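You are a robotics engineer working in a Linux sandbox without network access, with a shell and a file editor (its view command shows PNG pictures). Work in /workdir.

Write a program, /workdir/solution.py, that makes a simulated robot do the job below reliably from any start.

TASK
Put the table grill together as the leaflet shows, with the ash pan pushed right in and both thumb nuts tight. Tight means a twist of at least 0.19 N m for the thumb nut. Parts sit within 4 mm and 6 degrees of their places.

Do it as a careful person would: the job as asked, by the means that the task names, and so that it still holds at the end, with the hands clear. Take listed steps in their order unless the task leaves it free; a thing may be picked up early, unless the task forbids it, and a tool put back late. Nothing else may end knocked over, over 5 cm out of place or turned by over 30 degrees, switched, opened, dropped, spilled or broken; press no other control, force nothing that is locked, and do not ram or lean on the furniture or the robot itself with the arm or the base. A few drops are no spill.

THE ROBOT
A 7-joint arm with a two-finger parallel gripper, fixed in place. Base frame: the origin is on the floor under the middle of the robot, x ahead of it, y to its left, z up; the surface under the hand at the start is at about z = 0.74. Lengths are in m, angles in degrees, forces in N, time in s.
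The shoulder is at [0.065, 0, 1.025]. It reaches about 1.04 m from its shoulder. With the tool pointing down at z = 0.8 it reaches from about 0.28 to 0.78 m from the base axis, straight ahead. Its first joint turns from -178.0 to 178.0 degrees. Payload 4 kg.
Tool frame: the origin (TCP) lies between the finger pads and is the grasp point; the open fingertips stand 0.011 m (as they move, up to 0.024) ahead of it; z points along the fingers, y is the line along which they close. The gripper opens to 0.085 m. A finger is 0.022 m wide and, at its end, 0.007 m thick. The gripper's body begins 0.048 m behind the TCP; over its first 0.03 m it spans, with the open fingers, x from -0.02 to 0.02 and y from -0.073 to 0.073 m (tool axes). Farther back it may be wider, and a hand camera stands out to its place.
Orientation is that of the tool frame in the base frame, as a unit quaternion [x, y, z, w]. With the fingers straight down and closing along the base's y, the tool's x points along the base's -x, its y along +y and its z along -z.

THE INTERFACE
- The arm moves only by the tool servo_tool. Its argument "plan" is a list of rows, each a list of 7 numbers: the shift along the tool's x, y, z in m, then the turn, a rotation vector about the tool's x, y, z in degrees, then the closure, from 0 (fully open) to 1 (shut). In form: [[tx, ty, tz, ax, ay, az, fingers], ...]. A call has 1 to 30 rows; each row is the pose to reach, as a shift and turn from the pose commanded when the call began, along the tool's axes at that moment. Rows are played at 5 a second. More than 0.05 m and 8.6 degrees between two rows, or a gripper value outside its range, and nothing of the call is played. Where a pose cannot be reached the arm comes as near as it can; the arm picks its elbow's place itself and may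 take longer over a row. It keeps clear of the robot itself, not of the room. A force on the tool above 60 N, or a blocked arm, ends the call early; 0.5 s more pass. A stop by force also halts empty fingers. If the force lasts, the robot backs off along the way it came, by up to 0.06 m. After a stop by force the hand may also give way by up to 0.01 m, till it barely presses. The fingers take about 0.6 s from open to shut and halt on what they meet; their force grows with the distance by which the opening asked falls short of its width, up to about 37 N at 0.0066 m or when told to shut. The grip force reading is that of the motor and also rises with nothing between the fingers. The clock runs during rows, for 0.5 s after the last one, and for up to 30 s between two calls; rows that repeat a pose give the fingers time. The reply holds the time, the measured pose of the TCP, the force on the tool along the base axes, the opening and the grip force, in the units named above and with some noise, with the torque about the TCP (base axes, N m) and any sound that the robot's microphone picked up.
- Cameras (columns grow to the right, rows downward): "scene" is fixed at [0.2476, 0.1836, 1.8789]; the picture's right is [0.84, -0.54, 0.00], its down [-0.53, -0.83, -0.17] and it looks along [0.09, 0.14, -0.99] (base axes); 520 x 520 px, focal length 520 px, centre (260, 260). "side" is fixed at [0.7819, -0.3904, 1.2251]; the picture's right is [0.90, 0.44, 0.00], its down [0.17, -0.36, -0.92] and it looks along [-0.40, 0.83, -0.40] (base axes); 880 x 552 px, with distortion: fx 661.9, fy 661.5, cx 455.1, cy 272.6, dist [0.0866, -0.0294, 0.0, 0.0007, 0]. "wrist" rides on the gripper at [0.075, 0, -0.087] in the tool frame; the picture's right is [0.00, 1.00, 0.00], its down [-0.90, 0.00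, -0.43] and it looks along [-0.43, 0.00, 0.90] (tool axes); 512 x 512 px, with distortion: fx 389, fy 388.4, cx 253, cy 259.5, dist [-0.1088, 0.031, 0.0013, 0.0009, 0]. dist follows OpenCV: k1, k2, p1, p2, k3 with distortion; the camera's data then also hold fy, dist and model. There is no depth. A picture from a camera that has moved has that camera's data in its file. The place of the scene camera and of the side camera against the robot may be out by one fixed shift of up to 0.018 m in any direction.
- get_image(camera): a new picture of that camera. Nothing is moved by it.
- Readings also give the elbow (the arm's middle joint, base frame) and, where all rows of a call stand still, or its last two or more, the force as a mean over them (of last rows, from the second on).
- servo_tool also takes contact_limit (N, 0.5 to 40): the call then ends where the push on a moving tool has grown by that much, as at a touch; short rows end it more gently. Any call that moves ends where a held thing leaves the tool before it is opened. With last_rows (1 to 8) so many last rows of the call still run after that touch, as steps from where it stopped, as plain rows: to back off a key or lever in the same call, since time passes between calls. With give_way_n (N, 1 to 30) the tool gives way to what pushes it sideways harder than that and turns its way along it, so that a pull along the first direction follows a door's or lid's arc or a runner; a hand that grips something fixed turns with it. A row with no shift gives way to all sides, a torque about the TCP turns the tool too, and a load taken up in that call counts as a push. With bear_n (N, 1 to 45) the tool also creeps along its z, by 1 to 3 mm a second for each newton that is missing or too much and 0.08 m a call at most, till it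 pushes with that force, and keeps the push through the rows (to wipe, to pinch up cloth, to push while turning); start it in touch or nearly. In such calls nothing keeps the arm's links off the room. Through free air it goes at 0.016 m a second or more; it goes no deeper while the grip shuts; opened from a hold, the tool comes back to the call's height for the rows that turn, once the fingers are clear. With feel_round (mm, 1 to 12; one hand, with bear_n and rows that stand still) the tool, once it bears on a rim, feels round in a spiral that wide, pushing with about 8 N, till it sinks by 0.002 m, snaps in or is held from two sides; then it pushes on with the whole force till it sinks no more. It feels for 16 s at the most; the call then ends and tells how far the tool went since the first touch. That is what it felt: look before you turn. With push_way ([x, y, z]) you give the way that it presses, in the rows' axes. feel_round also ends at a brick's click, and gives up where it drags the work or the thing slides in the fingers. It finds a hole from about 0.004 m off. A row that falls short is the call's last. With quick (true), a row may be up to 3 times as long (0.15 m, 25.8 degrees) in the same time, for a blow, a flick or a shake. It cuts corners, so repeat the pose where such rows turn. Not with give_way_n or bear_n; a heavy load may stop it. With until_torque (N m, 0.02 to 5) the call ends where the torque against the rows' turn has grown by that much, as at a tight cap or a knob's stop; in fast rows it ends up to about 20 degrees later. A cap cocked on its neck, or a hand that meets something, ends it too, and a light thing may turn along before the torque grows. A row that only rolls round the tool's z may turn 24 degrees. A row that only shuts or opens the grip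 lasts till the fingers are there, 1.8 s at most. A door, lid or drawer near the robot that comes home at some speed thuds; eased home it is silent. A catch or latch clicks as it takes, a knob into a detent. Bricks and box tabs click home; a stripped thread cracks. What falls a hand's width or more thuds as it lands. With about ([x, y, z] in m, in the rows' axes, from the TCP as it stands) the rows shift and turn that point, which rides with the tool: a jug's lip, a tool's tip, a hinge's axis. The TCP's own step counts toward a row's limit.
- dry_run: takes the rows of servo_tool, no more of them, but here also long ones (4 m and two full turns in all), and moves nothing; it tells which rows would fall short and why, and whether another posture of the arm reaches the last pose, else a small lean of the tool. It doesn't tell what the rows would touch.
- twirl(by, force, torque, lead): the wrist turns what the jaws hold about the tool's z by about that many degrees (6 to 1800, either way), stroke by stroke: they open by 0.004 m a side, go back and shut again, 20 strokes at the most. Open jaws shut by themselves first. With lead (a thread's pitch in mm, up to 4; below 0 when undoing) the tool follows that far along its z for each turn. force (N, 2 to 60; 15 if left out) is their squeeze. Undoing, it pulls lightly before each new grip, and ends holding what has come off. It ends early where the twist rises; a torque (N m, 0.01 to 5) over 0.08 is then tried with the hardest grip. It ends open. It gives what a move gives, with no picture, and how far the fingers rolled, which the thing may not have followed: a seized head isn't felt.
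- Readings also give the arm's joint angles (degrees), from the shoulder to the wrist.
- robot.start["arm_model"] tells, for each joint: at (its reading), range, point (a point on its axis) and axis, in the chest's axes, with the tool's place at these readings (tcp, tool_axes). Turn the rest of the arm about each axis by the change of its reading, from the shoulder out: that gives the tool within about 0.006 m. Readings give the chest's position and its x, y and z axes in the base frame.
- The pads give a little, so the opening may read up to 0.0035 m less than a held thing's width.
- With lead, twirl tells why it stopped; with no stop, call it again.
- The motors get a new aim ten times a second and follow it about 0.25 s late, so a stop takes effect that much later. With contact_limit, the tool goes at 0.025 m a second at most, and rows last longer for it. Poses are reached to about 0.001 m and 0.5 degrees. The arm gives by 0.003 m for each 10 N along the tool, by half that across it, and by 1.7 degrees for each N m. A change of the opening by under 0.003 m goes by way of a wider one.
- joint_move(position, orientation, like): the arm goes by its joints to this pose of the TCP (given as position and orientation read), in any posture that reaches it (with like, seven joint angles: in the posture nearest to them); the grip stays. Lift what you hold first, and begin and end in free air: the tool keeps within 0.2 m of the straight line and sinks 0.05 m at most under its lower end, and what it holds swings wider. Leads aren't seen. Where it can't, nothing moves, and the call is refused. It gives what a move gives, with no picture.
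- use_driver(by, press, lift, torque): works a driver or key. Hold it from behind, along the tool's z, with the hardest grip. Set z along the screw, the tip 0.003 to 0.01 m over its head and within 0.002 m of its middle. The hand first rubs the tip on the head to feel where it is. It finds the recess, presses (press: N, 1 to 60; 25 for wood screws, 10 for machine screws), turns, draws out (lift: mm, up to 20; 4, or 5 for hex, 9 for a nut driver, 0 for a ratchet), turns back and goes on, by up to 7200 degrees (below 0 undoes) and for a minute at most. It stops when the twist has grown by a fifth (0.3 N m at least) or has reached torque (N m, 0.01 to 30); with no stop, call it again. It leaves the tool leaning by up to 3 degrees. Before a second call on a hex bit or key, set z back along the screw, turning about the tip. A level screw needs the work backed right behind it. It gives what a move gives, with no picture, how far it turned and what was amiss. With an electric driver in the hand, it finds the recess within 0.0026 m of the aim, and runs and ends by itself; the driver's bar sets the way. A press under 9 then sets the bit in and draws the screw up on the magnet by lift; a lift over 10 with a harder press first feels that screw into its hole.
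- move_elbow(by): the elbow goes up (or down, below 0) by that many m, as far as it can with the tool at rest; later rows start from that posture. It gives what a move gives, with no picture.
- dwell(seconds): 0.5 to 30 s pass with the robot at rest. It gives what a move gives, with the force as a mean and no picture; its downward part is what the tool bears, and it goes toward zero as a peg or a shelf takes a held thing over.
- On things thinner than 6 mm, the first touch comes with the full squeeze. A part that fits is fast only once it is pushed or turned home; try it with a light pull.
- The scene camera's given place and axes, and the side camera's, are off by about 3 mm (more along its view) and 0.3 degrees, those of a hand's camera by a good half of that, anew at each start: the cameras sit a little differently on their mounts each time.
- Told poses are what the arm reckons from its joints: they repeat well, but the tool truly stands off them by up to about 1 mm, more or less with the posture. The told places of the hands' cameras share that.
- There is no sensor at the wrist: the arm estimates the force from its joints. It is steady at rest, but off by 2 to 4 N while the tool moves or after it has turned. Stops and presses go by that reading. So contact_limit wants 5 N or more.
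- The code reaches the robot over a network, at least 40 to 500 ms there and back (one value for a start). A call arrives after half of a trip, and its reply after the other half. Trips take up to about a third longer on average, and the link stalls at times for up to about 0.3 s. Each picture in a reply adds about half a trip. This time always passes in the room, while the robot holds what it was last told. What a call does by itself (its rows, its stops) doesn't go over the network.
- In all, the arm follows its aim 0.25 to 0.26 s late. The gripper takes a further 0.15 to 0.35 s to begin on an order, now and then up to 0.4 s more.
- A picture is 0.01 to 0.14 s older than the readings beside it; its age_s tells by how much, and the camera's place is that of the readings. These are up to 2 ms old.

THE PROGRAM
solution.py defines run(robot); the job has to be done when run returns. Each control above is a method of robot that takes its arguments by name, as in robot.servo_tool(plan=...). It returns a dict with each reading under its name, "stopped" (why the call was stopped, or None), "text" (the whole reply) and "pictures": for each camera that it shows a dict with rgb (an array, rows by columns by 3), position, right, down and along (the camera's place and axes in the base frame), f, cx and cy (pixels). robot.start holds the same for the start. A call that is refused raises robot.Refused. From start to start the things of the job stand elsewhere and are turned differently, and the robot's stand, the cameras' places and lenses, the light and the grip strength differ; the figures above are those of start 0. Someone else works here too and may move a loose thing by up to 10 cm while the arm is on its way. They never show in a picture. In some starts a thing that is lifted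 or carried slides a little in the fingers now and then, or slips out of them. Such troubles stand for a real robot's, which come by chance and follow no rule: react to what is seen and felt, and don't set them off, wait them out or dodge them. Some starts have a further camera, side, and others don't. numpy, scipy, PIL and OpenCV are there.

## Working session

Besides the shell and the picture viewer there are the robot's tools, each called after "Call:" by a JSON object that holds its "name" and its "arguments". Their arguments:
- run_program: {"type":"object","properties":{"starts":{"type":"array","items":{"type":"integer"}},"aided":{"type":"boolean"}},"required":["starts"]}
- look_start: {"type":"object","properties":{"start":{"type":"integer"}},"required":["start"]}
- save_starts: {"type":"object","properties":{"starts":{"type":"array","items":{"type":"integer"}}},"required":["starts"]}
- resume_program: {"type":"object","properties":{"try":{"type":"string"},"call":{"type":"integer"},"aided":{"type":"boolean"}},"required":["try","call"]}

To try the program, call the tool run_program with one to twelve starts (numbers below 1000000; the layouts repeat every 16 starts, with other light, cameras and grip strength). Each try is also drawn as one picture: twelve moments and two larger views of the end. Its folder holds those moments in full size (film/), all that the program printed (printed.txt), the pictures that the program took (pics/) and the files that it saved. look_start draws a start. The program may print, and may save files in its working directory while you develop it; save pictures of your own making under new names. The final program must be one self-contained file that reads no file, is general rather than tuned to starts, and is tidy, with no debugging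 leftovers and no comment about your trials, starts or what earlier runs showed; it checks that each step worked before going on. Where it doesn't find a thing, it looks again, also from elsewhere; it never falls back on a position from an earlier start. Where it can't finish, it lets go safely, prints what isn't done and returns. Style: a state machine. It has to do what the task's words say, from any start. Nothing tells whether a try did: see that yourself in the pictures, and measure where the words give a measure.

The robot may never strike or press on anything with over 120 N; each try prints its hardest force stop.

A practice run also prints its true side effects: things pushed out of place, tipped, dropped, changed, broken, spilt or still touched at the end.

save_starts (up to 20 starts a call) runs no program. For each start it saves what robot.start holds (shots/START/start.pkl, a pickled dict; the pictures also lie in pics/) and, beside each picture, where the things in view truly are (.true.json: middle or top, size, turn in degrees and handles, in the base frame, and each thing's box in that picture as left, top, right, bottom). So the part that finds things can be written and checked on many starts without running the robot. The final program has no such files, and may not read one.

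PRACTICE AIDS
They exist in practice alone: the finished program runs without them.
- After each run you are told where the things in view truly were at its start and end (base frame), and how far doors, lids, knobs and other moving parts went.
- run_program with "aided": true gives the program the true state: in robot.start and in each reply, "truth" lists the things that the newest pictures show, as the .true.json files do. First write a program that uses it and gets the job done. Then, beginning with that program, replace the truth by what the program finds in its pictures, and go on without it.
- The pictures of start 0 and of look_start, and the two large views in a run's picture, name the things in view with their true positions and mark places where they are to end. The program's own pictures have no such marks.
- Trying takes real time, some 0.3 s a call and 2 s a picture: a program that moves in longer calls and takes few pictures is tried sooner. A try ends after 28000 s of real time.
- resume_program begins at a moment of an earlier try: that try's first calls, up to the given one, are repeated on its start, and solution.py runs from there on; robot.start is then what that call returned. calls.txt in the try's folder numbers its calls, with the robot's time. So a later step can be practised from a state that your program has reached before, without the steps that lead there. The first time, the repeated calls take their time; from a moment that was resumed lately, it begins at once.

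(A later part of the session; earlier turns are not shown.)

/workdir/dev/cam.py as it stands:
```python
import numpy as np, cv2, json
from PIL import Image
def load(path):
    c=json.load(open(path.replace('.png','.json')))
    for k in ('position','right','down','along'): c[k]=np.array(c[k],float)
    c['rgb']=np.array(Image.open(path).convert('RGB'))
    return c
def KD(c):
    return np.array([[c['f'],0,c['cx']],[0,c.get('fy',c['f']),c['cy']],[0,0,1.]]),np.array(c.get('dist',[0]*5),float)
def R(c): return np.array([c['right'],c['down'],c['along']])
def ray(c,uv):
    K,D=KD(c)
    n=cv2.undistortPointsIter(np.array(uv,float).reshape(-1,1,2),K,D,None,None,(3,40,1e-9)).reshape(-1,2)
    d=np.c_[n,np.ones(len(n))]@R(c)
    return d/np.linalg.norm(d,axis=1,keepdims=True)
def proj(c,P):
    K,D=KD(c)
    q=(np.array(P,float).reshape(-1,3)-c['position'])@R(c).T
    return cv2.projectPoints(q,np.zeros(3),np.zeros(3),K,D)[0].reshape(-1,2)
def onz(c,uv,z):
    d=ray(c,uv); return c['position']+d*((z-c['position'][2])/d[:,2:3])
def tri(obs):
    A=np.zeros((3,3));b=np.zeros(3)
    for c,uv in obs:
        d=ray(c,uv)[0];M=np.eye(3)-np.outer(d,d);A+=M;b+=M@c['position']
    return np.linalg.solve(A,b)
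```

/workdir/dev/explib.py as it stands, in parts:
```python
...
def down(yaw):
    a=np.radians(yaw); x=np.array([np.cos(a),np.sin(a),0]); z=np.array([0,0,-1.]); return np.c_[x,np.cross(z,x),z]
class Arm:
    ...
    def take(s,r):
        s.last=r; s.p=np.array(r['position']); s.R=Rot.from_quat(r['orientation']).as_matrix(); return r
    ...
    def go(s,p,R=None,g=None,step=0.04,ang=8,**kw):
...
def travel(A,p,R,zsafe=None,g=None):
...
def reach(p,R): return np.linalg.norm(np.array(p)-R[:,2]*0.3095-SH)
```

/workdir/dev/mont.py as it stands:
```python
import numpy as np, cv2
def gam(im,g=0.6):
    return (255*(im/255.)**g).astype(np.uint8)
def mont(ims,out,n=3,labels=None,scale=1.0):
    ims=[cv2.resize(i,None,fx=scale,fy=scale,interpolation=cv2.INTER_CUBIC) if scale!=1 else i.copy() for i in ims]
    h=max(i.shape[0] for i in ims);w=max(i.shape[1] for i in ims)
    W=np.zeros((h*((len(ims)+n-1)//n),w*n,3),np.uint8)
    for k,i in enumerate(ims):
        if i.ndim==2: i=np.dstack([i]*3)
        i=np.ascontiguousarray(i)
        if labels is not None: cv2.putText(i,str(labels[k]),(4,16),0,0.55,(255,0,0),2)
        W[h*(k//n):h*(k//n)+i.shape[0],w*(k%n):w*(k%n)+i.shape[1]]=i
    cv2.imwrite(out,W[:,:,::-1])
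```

View /tmp/m1.png

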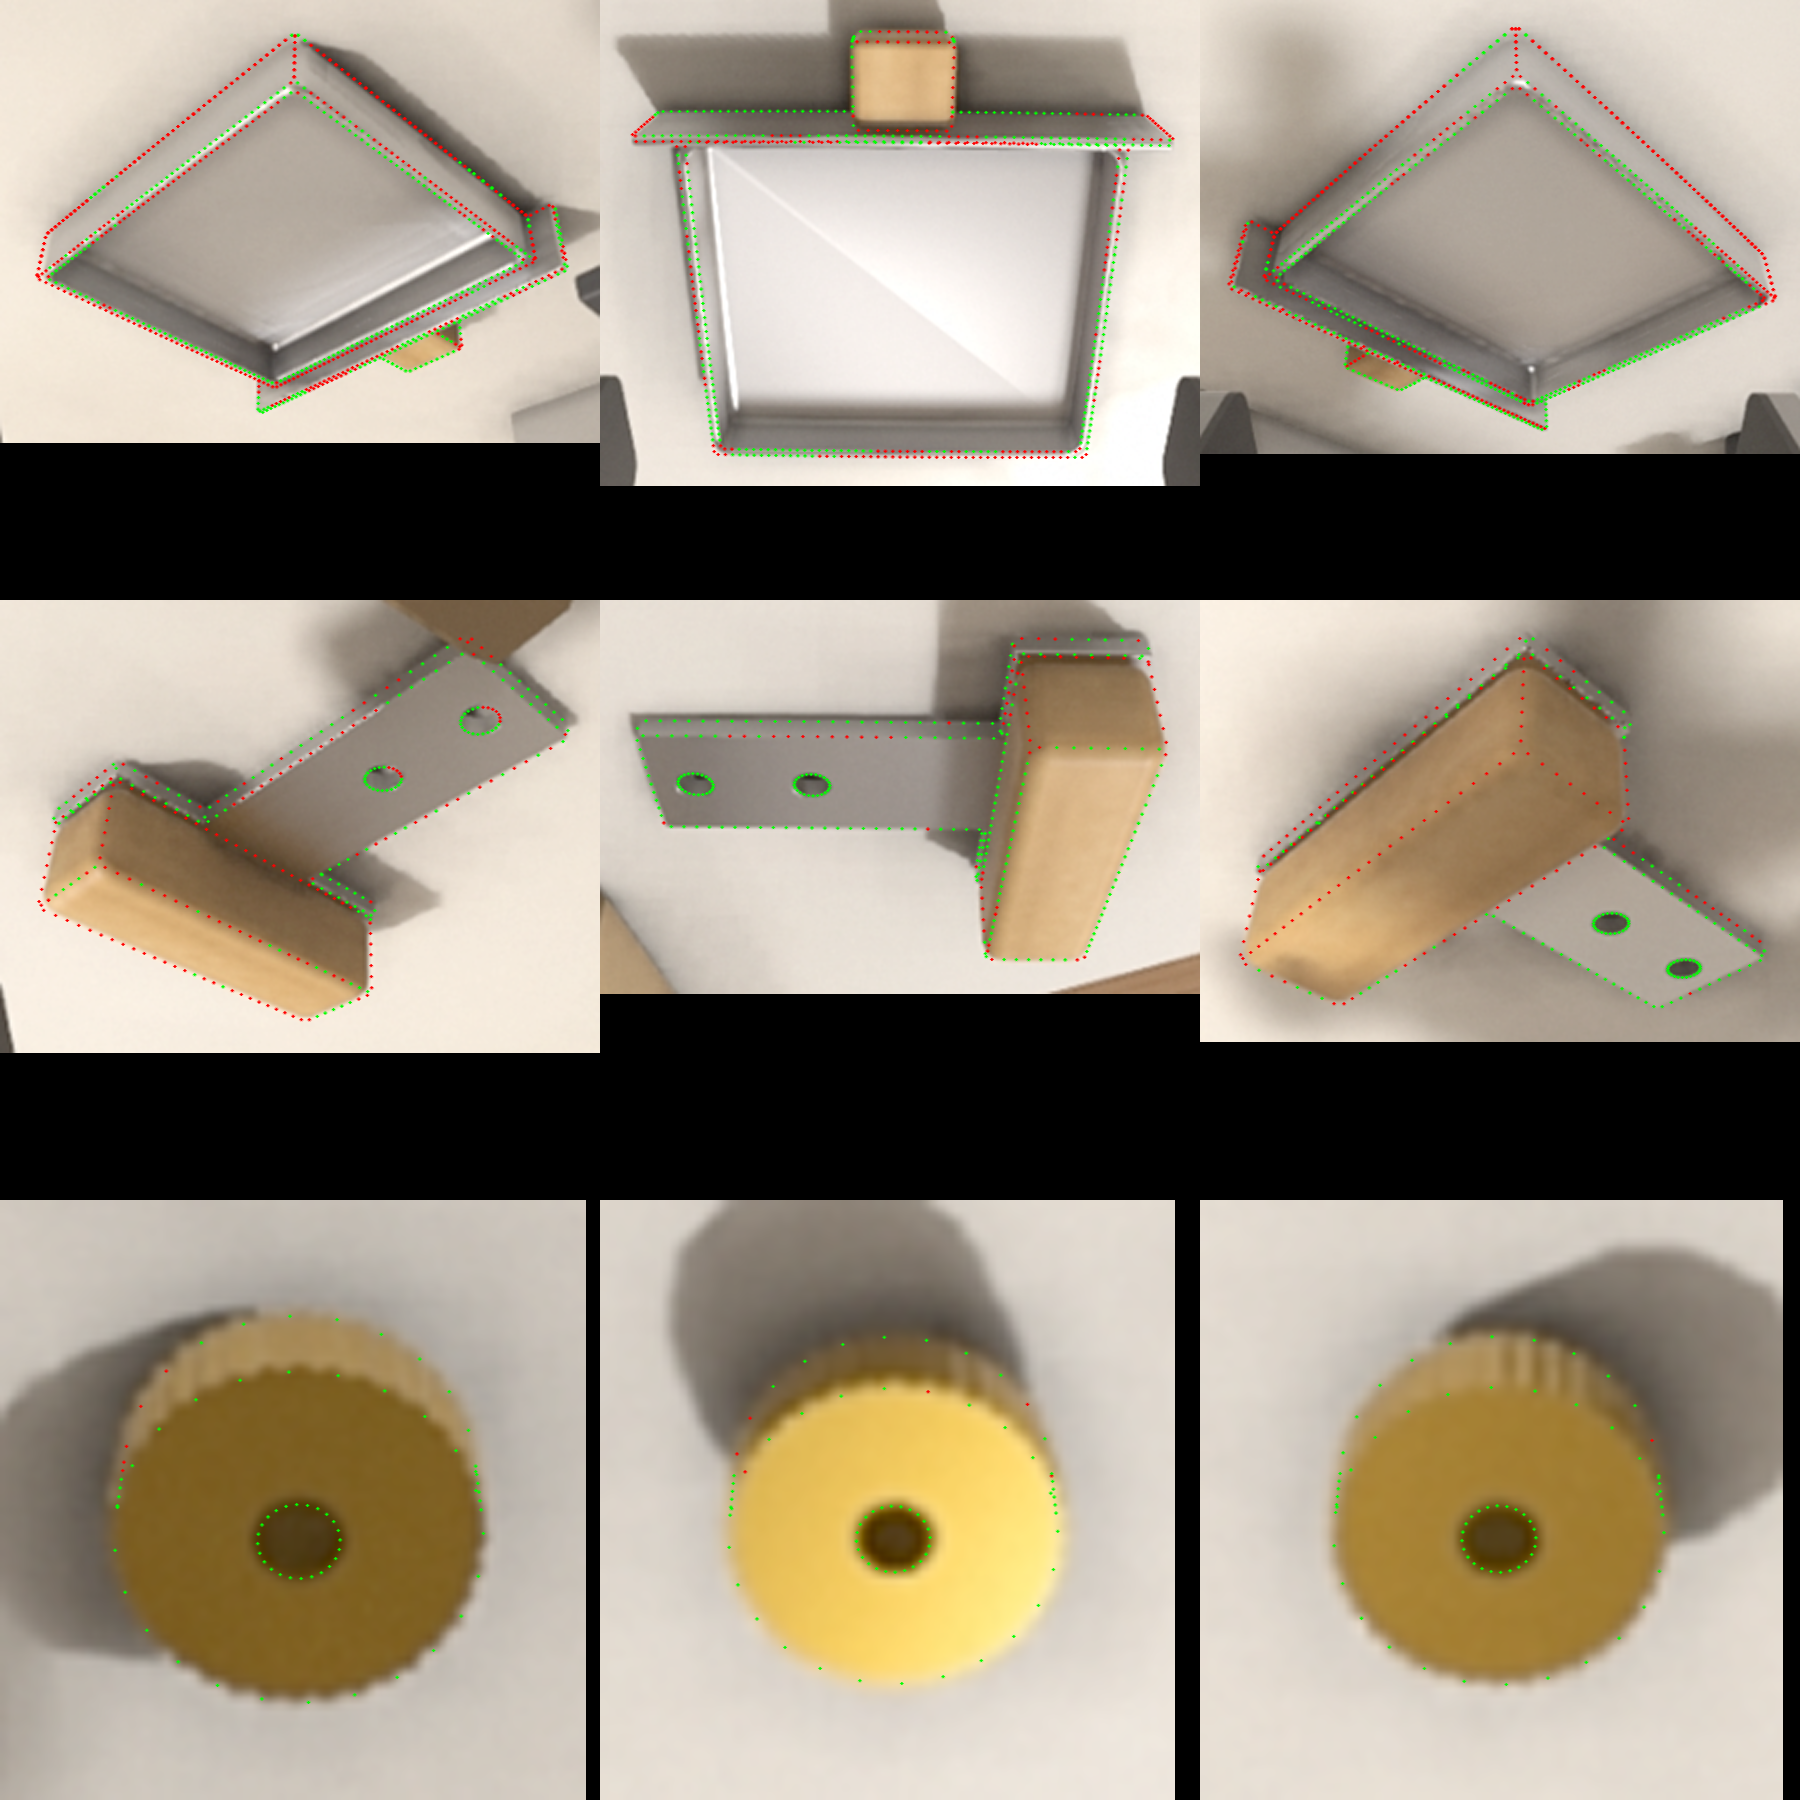

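View /tmp/m0.png

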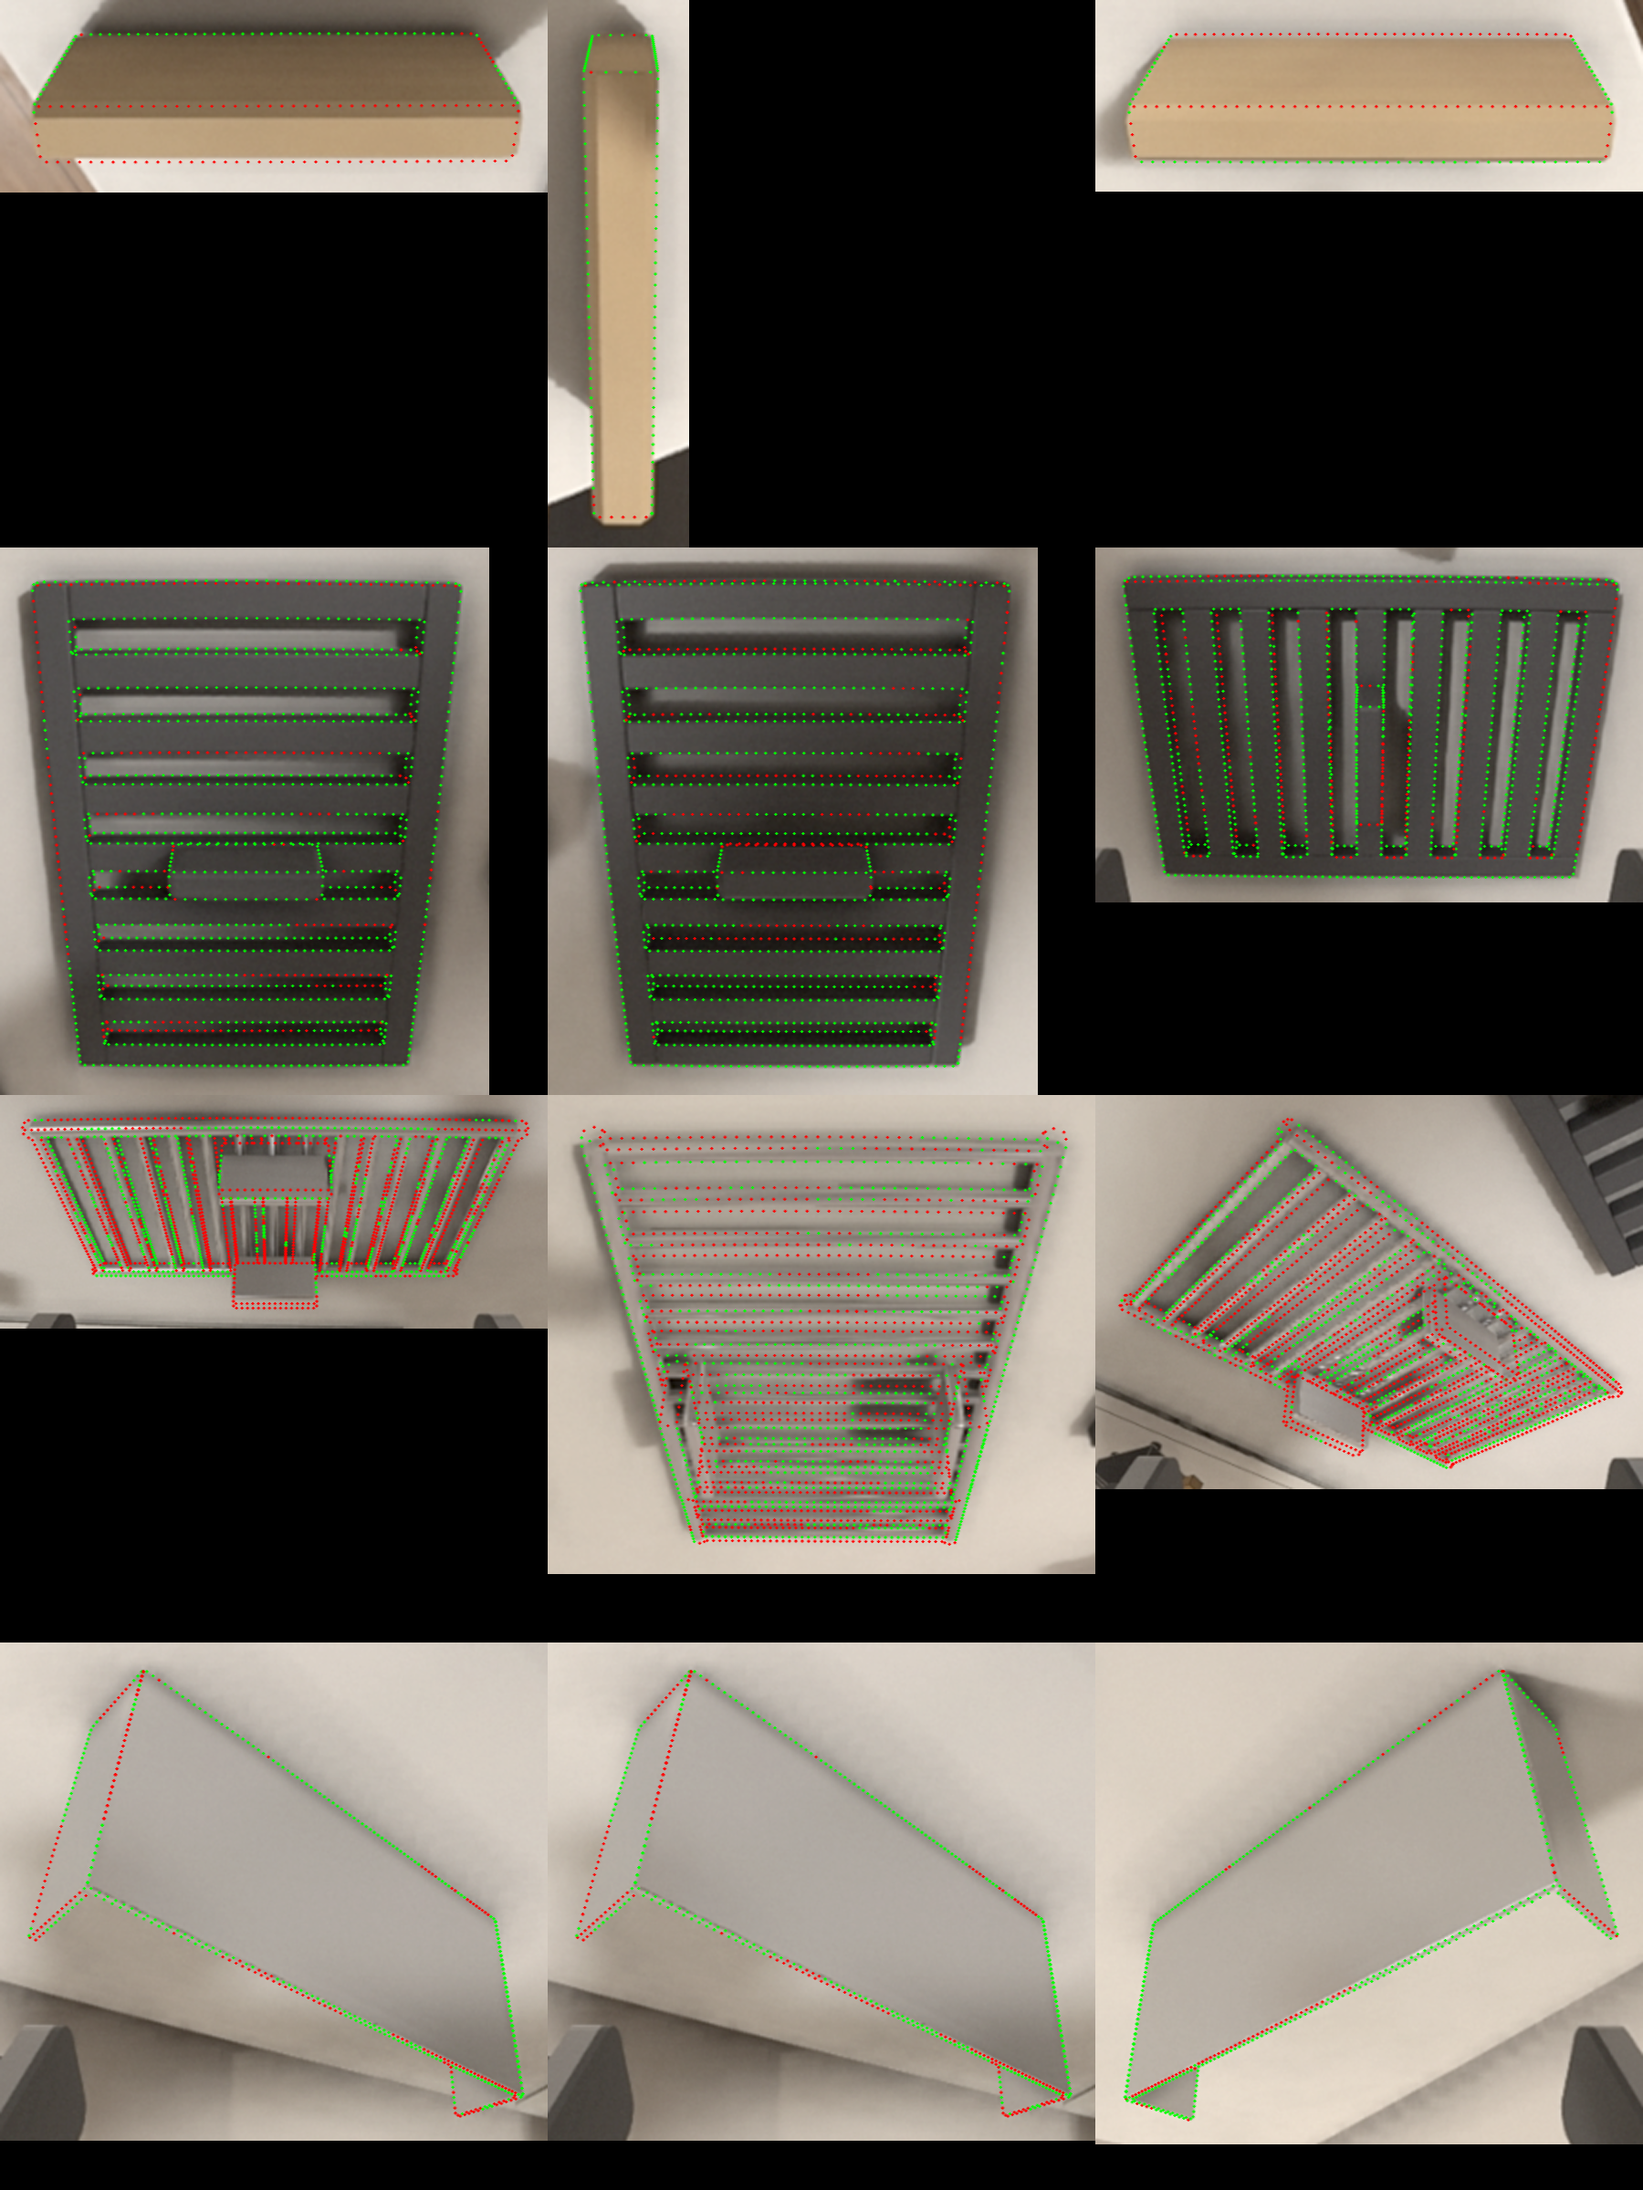

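```bash
cd /workdir
cat dev/explib.py > solution.py; cat >> solution.py <<'E'
def run(robot):
    A=Arm(robot); log=[]
    def pic(name,cam='wrist'):
        r=robot.get_image(camera=cam); p=dict(r['pictures'][cam]); p.update(name=name,tcp=A.p,R=A.R,width=A.last['width'],keys=list(r)); log.append(p)
        return r
    def tr(r,n): print('  truth',[(t['centre'],t['yaw'],t['tilt']) for t in r['truth'] if t['name']==n])
    def grip(g):
        A.g=g; r=A.take(robot.servo_tool(plan=[[0,0,0,0,0,0,g]])); print('grip',g,r['width'],r['gripper_force'],r['wrist_force'],r['time_s']); return r
    def dw(t=.5):
        p=A.p;R=A.R; r=A.take(robot.dwell(seconds=t)); print('  dwell',np.round((A.p-p)*1e3,1),np.round(np.degrees(Rot.from_matrix(R.T@A.R).as_rotvec()),2),r['wrist_force'],r['wrist_torque'])
    travel(A,[0.65,0.05,0.85],down(-30),0.98); dw(); dw()
    for g in (0,.2,.4,.55,.68,.8,.9,1):
        grip(g); r=pic('fing')
    print(r['text'],list(r))
    pic('side','side'); grip(0.68); pic('side','side')
    A.go(A.p,down(60)); pic('side','side')
    # pan in hand
    y=124.9; ey=np.array([-np.sin(np.radians(y)),np.cos(np.radians(y)),0]); c=np.array([.6206,.2593,.74])
    knob=c-ey*0.059+[0,0,0.013]
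    lean=np.radians(-15)
    R=down(y-90)@Rot.from_euler('y',lean).as_matrix(); print(R)
    if R[:,2]@ey<0: R=down(y-90)@Rot.from_euler('y',-lean).as_matrix()
    R=down(y-90) if reach(knob,R)>0.73 else R
    print('reach',reach(knob,R))
    p=knob-R[:,2]*0.016
    grip(0.45); travel(A,p+[0,0,.05],R,0.9); dw(); pic('panhover'); A.go(p,R,step=0.015); A.go(p,R); dw(); grip(1); dw(); pic('pan0')
    A.go(p+[0,0,.03],R,step=0.01); dw(1); tr(pic('pan1'),'ash pan'); pic('side','side')
    A.go(p+[0,0,.0005],R,step=0.01); grip(0.45); A.go(p+[0,0,.15],R)
    # box
    y=-56.75; ey=np.array([-np.sin(np.radians(y)),np.cos(np.radians(y)),0]); c=np.array([.43556,.4793,.74])
    p=c-ey*0.0575+[0,0,0.105-0.008]; R=down(y)
    grip(0.6); travel(A,p+[0,0,.05],R,0.95); dw(); A.go(p,R,step=0.015); dw(1); grip(1); dw(1); pic('box0')
    for h in (.003,.006,.01,.02):
        A.go(p+[0,0,h],R,step=0.005); dw(1); tr(pic('box1'),'grill fire box')
    A.go(p+[0,0,.002],R,step=0.005); dw(1)
    for a in (15,30,45,60):
        Q=Rot.from_euler('z',a,degrees=True).as_matrix()
        A.go(c-ey*0.001*a+Q@(p-c)+[0,0,.002],Q@R,step=0.01,ang=4); dw(); tr(pic('box2'),'grill fire box')
    grip(0.6); A.go(A.p+[0,0,.1]); pic('end')
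    pickle.dump(log,open('log.pkl','wb'))
E
```

```text
(no output)
```

Call:
{"name": "run_program", "arguments": {"starts": [0], "aided": true}}

```text
start 0: the program ran to its end; ended at 101 s after 79 calls; force stops 0; side effects: none; picture: runs/004_start0/film.png
truly, at the start (base frame, m): grill fire box middle [0.439, 0.482, 0.801], turned -57.0 degrees; ash pan middle [0.621, 0.26, 0.754], turned 125.0 degrees; coal grate middle [0.156, 0.596, 0.753], turned -46.0 degrees; cooking grid middle [0.21, 0.745, 0.754], turned -36.0 degrees; wind shield middle [0.738, 0.431, 0.787], turned 121.0 degrees; fire brick middle [0.015, 0.653, 0.763], turned 148.0 degrees; grill handle middle [0.085, 0.501, 0.752], turned 117.0 degrees; fire brick middle [0.42, 0.148, 0.763], turned -72.0 degrees; grill handle middle [0.526, 0.104, 0.752], turned -79.0 degrees; thumb nut middle [0.318, 0.319, 0.748], turned -144.0 degrees; thumb nut middle [0.442, 0.25, 0.748], turned -138.0 degrees
truly, at the end (base frame, m): grill fire box middle [0.389, 0.451, 0.801], turned -1.0 degrees; ash pan middle [0.621, 0.26, 0.754], turned 125.0 degrees; coal grate middle [0.156, 0.596, 0.753], turned -46.0 degrees; cooking grid middle [0.21, 0.745, 0.754], turned -36.0 degrees; wind shield middle [0.738, 0.431, 0.787], turned 121.0 degrees; fire brick middle [0.015, 0.653, 0.763], turned 148.0 degrees; grill handle middle [0.085, 0.501, 0.752], turned 117.0 degrees; fire brick middle [0.42, 0.148, 0.763], turned -72.0 degrees; grill handle middle [0.526, 0.104, 0.752], turned -79.0 degrees; thumb nut middle [0.318, 0.319, 0.748], turned -144.0 degrees; thumb nut middle [0.442, 0.25, 0.748], turned -138.0 degrees
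.01, 0.77, -0.39]
go [0.3875 0.4478 0.84  ] err mm [ 0.1 -0.4 -3.8] deg 0.13 None [78.2, 51.1, 46.7, 81.3, -39.0, 64.3, -82.0] [6.8, 1.3, -5.7] 0.0047 68.7
  dwell [0.2 0.1 0.3] [-0.16 -0.05  0.  ] [6.0, 0.0, -8.1] [-0.09, 0.96, -0.45]
  truth [([0.439, 0.482, 0.802], -57.0, 0)]
go [0.3875 0.4478 0.843 ] err mm [-0.4 -0.4 -3.1] deg 1.09 None [77.7, 51.4, 46.7, 79.8, -38.5, 66.5, -82.7] [6.2, 0.9, -14.5] 0.0053 72.1
  dwell [0.1 0.1 0.2] [0. 0. 0.] [5.9, 0.4, -14.2] [-0.46, 1.4, -0.3]
  truth [([0.438, 0.482, 0.803], -57.0, 2)]
go [0.3875 0.4478 0.847 ] err mm [-1.1 -0.6 -2.9] deg 1.52 None [77.6, 51.2, 46.8, 79.1, -38.0, 67.5, -82.8] [3.8, 0.9, -19.7] 0.0059 75.4
  dwell [0.4 0.  0.1] [ 0.1  -0.05 -0.  ] [3.8, 0.5, -19.3] [-0.88, 1.72, -0.21]
  truth [([0.436, 0.481, 0.805], -56.0, 4)]
go [0.3875 0.4478 0.857 ] err mm [-0.9 -0.7  5.2] deg 1.33 None [79.8, 48.7, 48.4, 81.3, -37.4, 65.5, -82.9] [4.3, 1.0, -19.5] 0.0124 79.5
  dwell [ 0.  -0.3 -0.3] [ 0.61 -0.06  0.41] [4.9, 1.3, -19.9] [-0.86, 1.73, -0.26]
  truth [([0.431, 0.477, 0.811], -57.0, 14)]
go [0.3875 0.4478 0.839 ] err mm [-0.9  0.6  4.4] deg 0.73 None [78.7, 50.3, 46.9, 81.4, -38.4, 64.3, -82.3] [4.1, -1.4, -13.4] 0.0059 83.4
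  dwell [ 1.3 -0.2 -1.7] [-0.16 -0.05  0.  ] [4.3, 0.4, -16.7] [-0.87, 1.7, -0.02]
go [0.3847 0.4282 0.839 ] err mm [1.7 0.4 1.6] deg 0.91 None [77.9, 48.4, 45.8, 85.4, -37.4, 61.6, -66.6] [8.7, 0.5, -15.1] 0.0053 87.1
  dwell [ 0.1 -0.3 -0.3] [ 0.11 -0.04  0.  ] [8.9, -0.1, -14.3] [-0.3, 1.53, -0.64]
  truth [([0.428, 0.475, 0.802], -43.0, 0)]
go [0.3846 0.4115 0.839 ] err mm [0.5 2.  1. ] deg 0.85 None [75.9, 45.8, 41.8, 88.5, -34.0, 58.2, -51.9] [10.9, 1.6, -13.3] 0.0053 90.3
  dwell [0.  0.  0.2] [-0.22  0.05 -0.11] [10.2, 1.9, -13.3] [-0.73, 1.64, -0.7]
  truth [([0.413, 0.469, 0.802], -27.0, 0)]
go [0.3862 0.3983 0.839 ] err mm [ 2.4 -0.   0.8] deg 0.99 None [72.9, 43.6, 37.7, 90.7, -30.7, 55.4, -37.6] [8.8, 4.9, -11.0] 0.0053 93.5
  dwell [0.1 0.1 0.1] [0. 0. 0.] [8.9, 4.1, -11.0] [-0.73, 1.02, -0.89]
  truth [([0.402, 0.459, 0.802], -13.0, 0)]
go [0.3886 0.389  0.839 ] err mm [0.7 0.2 1.3] deg 0.52 None [70.0, 42.2, 33.6, 91.4, -27.0, 54.4, -24.6] [10.8, 4.0, -10.2] 0.0065 96.6
  dwell [0.  0.  0.1] [0. 0. 0.] [10.2, 3.8, -9.9] [-0.37, 0.93, -0.96]
  truth [([0.389, 0.451, 0.802], -1.0, 0)]
grip 0.6 0.0341 0.1 [7.0, -0.5, 3.9] 99.7
go [0.3848 0.3891 0.9384] err mm [ 0.1 -1.1 -0.6] deg 0.0 None [69.8, 35.7, 34.7, 82.2, -21.1, 70.6, -27.9] [5.4, 0.8, 2.3] 0.0341 101.0
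```

```bash
cd /workdir; head -c 6000 runs/004_start0/printed.txt | cut -c1-200
```

```text
tr [0.65 0.05 0.85] err [-0.2  0.4 -0.3] 0.31 None [25.7, 53.4, 44.3, 70.9, -36.8, 69.5, -11.2] [180.0, -240.0] 8.1
  dwell [0.  0.  0.3] [-0.08  0.14 -0.  ] [5.5, 0.5, 3.0] [-0.23, 0.8, -0.39]
  dwell [ 0.   0.  -0.1] [ 0.08 -0.14  0.  ] [5.5, 0.5, 3.1] [-0.05, 0.81, -0.42]
grip 0 0.0853 0.0 [5.3, 0.4, 3.1] 11.5
grip 0.2 0.0679 0.0 [5.2, 0.6, 3.1] 13.3
grip 0.4 0.0512 0.0 [5.1, 0.4, 3.3] 15.4
grip 0.55 0.0381 0.1 [5.1, 0.0, 3.4] 17.3
grip 0.68 0.0273 0.1 [5.0, 0.1, 3.2] 19.0
grip 0.8 0.017 0.0 [5.1, 0.1, 3.0] 20.8
grip 0.9 0.0084 0.1 [4.9, 0.0, 3.0] 22.4
grip 1 0.0 25.4 [4.7, 0.4, 3.3] 24.1
taken ['stopped', 'text', 'taken', 'truth', 'pictures']
grip 0.68 0.0267 0.0 [4.8, 0.5, 3.6] 26.3
go [0.6498 0.0504 0.8499] err mm [0.4 0.1 0.4] deg 0.4 None [16.7, 49.2, 24.0, 70.3, -19.8, 64.2, 68.5] [5.6, -0.4, 1.5] 0.0267 30.0
[[ 0.79220588  0.57214587 -0.21227093]
 [ 0.55265048 -0.82015188 -0.14808225]
 [-0.25881905  0.         -0.96592583]]
reach 0.6723771926916817
grip 0.45 0.0468 0.1 [5.3, -0.3, 1.3] 31.7
tr [0.669 0.293 0.819] err [-0.6 -0.2 -0.4] 0.26 None [34.6, 64.1, 28.4, 44.3, -26.1, 76.3, 20.4] [200.0, -170.0] 35.1
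  dwell [ 0.3 -0.2  0.4] [-0.03  0.11 -0.  ] [5.5, -0.1, 2.3] [-0.09, 0.92, -0.21]
go [0.669  0.2931 0.769 ] err mm [-0.3  0.3 -0.1] deg 0.26 None [34.6, 67.3, 27.2, 46.5, -26.5, 71.0, 20.9] [5.7, -0.3, 4.1] 0.0468 38.4
go [0.669  0.2931 0.769 ] err mm [-0.1  0.2  0.4] deg 0.17 None [34.6, 67.2, 27.2, 46.6, -26.5, 70.9, 20.9] [6.0, -0.1, 3.6] 0.0468 39.3
  dwell [-0.1  0.  -0.2] [0. 0. 0.] [5.8, -0.1, 3.4] [-0.34, 0.97, -0.38]
grip 1 0.0279 36.9 [4.9, -0.8, 5.0] 42.6
  dwell [0. 0. 0.] [0. 0. 0.] [5.1, -0.4, 5.9] [-0.05, 0.84, -0.43]
go [0.669  0.2931 0.799 ] err mm [ 0.  -0.8 -1.5] deg 0.15 None [35.1, 65.3, 29.2, 45.9, -27.4, 73.8, 21.1] [5.1, -0.4, 0.2] 0.0279 45.8
  dwell [0.1 0.1 0.1] [-0.03  0.11  0.  ] [4.7, -0.3, 0.8] [-0.13, 0.66, -0.27]
  truth [([0.621, 0.259, 0.782], 125.0, 0)]
go [0.669  0.2931 0.7695] err mm [-0.4  0.1  0.4] deg 0.19 None [35.1, 67.1, 28.5, 47.1, -27.7, 70.7, 21.4] [5.2, 0.0, 2.5] 0.0279 49.7
grip 0.45 0.0471 0.1 [5.6, 0.1, 3.4] 51.0
go [0.669  0.2931 0.919 ] err mm [ 1.1 -0.5 -1.8] deg 0.26 None [32.4, 60.5, 28.2, 32.7, -24.4, 90.3, 17.3] [4.6, -0.1, 2.7] 0.0471 53.4
grip 0.6 0.0344 0.0 [4.6, -0.7, 2.2] 55.5
tr [0.387 0.448 0.887] err [-0.9 -0.2  0.4] 0.18 None [79.2, 47.6, 49.4, 78.1, -36.5, 70.5, -83.8] [100.0, -320.0] 59.5
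  dwell [0.1 0.1 0.2] [0. 0. 0.] [4.6, 0.6, 1.9] [-0.32, 0.69, -0.15]
go [0.3875 0.4478 0.837 ] err mm [ 0.4 -0.2 -0.7] deg 0.18 None [78.2, 51.1, 46.7, 81.3, -39.0, 64.3, -81.8] [4.7, -0.1, 3.1] 0.0344 62.3
  dwell [-0.1 -0.1  0. ] [0. 0. 0.] [4.9, -0.8, 2.7] [-0.01, 0.9, -0.24]
grip 1 0.0047 35.0 [4.7, -0.9, 2.9] 65.5
  dwell [0. 0. 0.] [-0.   0.   0.1] [5.4, -0.8, 3.3] [0.01, 0.77, -0.39]
go [0.3875 0.4478 0.84  ] err mm [ 0.1 -0.4 -3.8] deg 0.13 None [78.2, 51.1, 46.7, 81.3, -39.0, 64.3, -82.0] [6.8, 1.3, -5.7] 0.0047 68.7
  dwell [0.2 0.1 0.3] [-0.16 -0.05  0.  ] [6.0, 0.0, -8.1] [-0.09, 0.96, -0.45]
  truth [([0.439, 0.482, 0.802], -57.0, 0)]
go [0.3875 0.4478 0.843 ] err mm [-0.4 -0.4 -3.1] deg 1.09 None [77.7, 51.4, 46.7, 79.8, -38.5, 66.5, -82.7] [6.2, 0.9, -14.5] 0.0053 72.1
  dwell [0.1 0.1 0.2] [0. 0. 0.] [5.9, 0.4, -14.2] [-0.46, 1.4, -0.3]
  truth [([0.438, 0.482, 0.803], -57.0, 2)]
go [0.3875 0.4478 0.847 ] err mm [-1.1 -0.6 -2.9] deg 1.52 None [77.6, 51.2, 46.8, 79.1, -38.0, 67.5, -82.8] [3.8, 0.9, -19.7] 0.0059 75.4
  dwell [0.4 0.  0.1] [ 0.1  -0.05 -0.  ] [3.8, 0.5, -19.3] [-0.88, 1.72, -0.21]
  truth [([0.436, 0.481, 0.805], -56.0, 4)]
go [0.3875 0.4478 0.857 ] err mm [-0.9 -0.7  5.2] deg 1.33 None [79.8, 48.7, 48.4, 81.3, -37.4, 65.5, -82.9] [4.3, 1.0, -19.5] 0.0124 79.5
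  dwell [ 0.  -0.3 -0.3] [ 0.61 -0.06  0.41] [4.9, 1.3, -19.9] [-0.86, 1.73, -0.26]
  truth [([0.431, 0.477, 0.811], -57.0, 14)]
go [0.3875 0.4478 0.839 ] err mm [-0.9  0.6  4.4] deg 0.73 None [78.7, 50.3, 46.9, 81.4, -38.4, 64.3, -82.3] [4.1, -1.4, -13.4] 0.0059 83.4
  dwell [ 1.3 -0.2 -1.7] [-0.16 -0.05  0.  ] [4.3, 0.4, -16.7] [-0.87, 1.7, -0.02]
go [0.3847 0.4282 0.839 ] err mm [1.7 0.4 1.6] deg 0.91 None [77.9, 48.4, 45.8, 85.4, -37.4, 61.6, -66.6] [8.7, 0.5, -15.1] 0.0053 87.1
  dwell [ 0.1 -0.3 -0.3] [ 0.11 -0.04  0.  ] [8.9, -0.1, -14.3] [-0.3, 1.53, -0.64]
  truth [([0.428, 0.475, 0.802], -43.0, 0)]
go [0.3846 0.4115 0.839 ] err mm [0.5 2.  1. ] deg 0.85 None [75.9, 45.8, 41.8, 88.5, -34.0, 58.2, -51.9] [10.9, 1.6, -13.3] 0.0053 90.3
  dwell [0.  0.  0.2] [-0.22  0.05 -0.11] [10.2, 1.9, -13.3] [-0.73, 1.64, -0.7]
  truth [([0.413, 0.469, 0.802], -27.0, 0)]
go [0.3862 0.3983 0.839 ] err mm [ 2.4 -0.   0.8] deg 0.99 None [72.9, 43.6, 37.7, 90.7, -30.7, 55.4, -37.6] [8.8, 4.9, -11.0] 0.0053 93.5
  dwell [0.1 0.1 0.1] [0. 0. 0.] [8.9, 4.1, -11.0] [-0.73, 1.02, -0.89]
  truth [([0.402, 0.459, 0.802], -13.0, 0)]
go [0.3886 0.389  0.839 ] err mm [0.7 0.2 1.3] deg 0.52 None [70.0, 42.2, 33.6, 91.4, -27.0, 54.4, -24.6] [10.8, 4.0, -10.2] 0.0065 96.6
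  dwell [0.  0.  0.1] [0. 0. 0.] [10.2, 3.8, -9.9] [-0.37, 0.93, -0.96]
  truth [([0.389, 0.451, 0.802], -1.0, 0)]
grip 0.6 0.0341 0.1 [7.0, -0.5, 3.9] 99.7
go [0.3848 0.3891 0.9384] err mm [ 0.1 -1.1 -0.6] deg 0.0 None [69.8, 35.7, 34.7, 82.2, -21.1, 70.6, -27.9] [5.4, 0.8, 2.3] 0.0341 101.0
```

```bash
cd /workdir
cp runs/004_start0/log.pkl dev/log1.pkl; python3 -c "
import sys,pickle; sys.path.insert(0,'dev')
from mont import *
L=pickle.load(open('dev/log1.pkl','rb'))
print([(i,p['name'],p['width']) for i,p in enumerate(L)])
I=[0,2,4,7,11,13,15,18]
ims=[gam(L[i]['rgb'],.6) for i in I]
from cam import *
for i in (8,9,10,14):
    u=proj(L[i],L[i]['tcp']+[0,0,.06])[0].astype(int); x=max(0,u[0]-128);y=max(0,u[1]-128)
    ims.append(cv2.resize(gam(L[i]['rgb'][y:y+256,x:x+256]),None,fx=2,fy=2,interpolation=cv2.INTER_CUBIC))
mont(ims,'/tmp/m0.png',4,I+[8,9,10,14],0.9)
"
```

```text
[(0, 'fing', 0.0853), (1, 'fing', 0.0679), (2, 'fing', 0.0512), (3, 'fing', 0.0381), (4, 'fing', 0.0273), (5, 'fing', 0.017), (6, 'fing', 0.0084), (7, 'fing', 0.0), (8, 'side', 0.0), (9, 'side', 0.0267), (10, 'side', 0.0267), (11, 'panhover', 0.0468), (12, 'pan0', 0.0279), (13, 'pan1', 0.0279), (14, 'side', 0.0279), (15, 'box0', 0.0047), (16, 'box1', 0.0047), (17, 'box1', 0.0053), (18, 'box1', 0.0059), (19, 'box1', 0.0124), (20, 'box2', 0.0053), (21, 'box2', 0.0053), (22, 'box2', 0.0053), (23, 'box2', 0.0065), (24, 'end', 0.0341)]
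```

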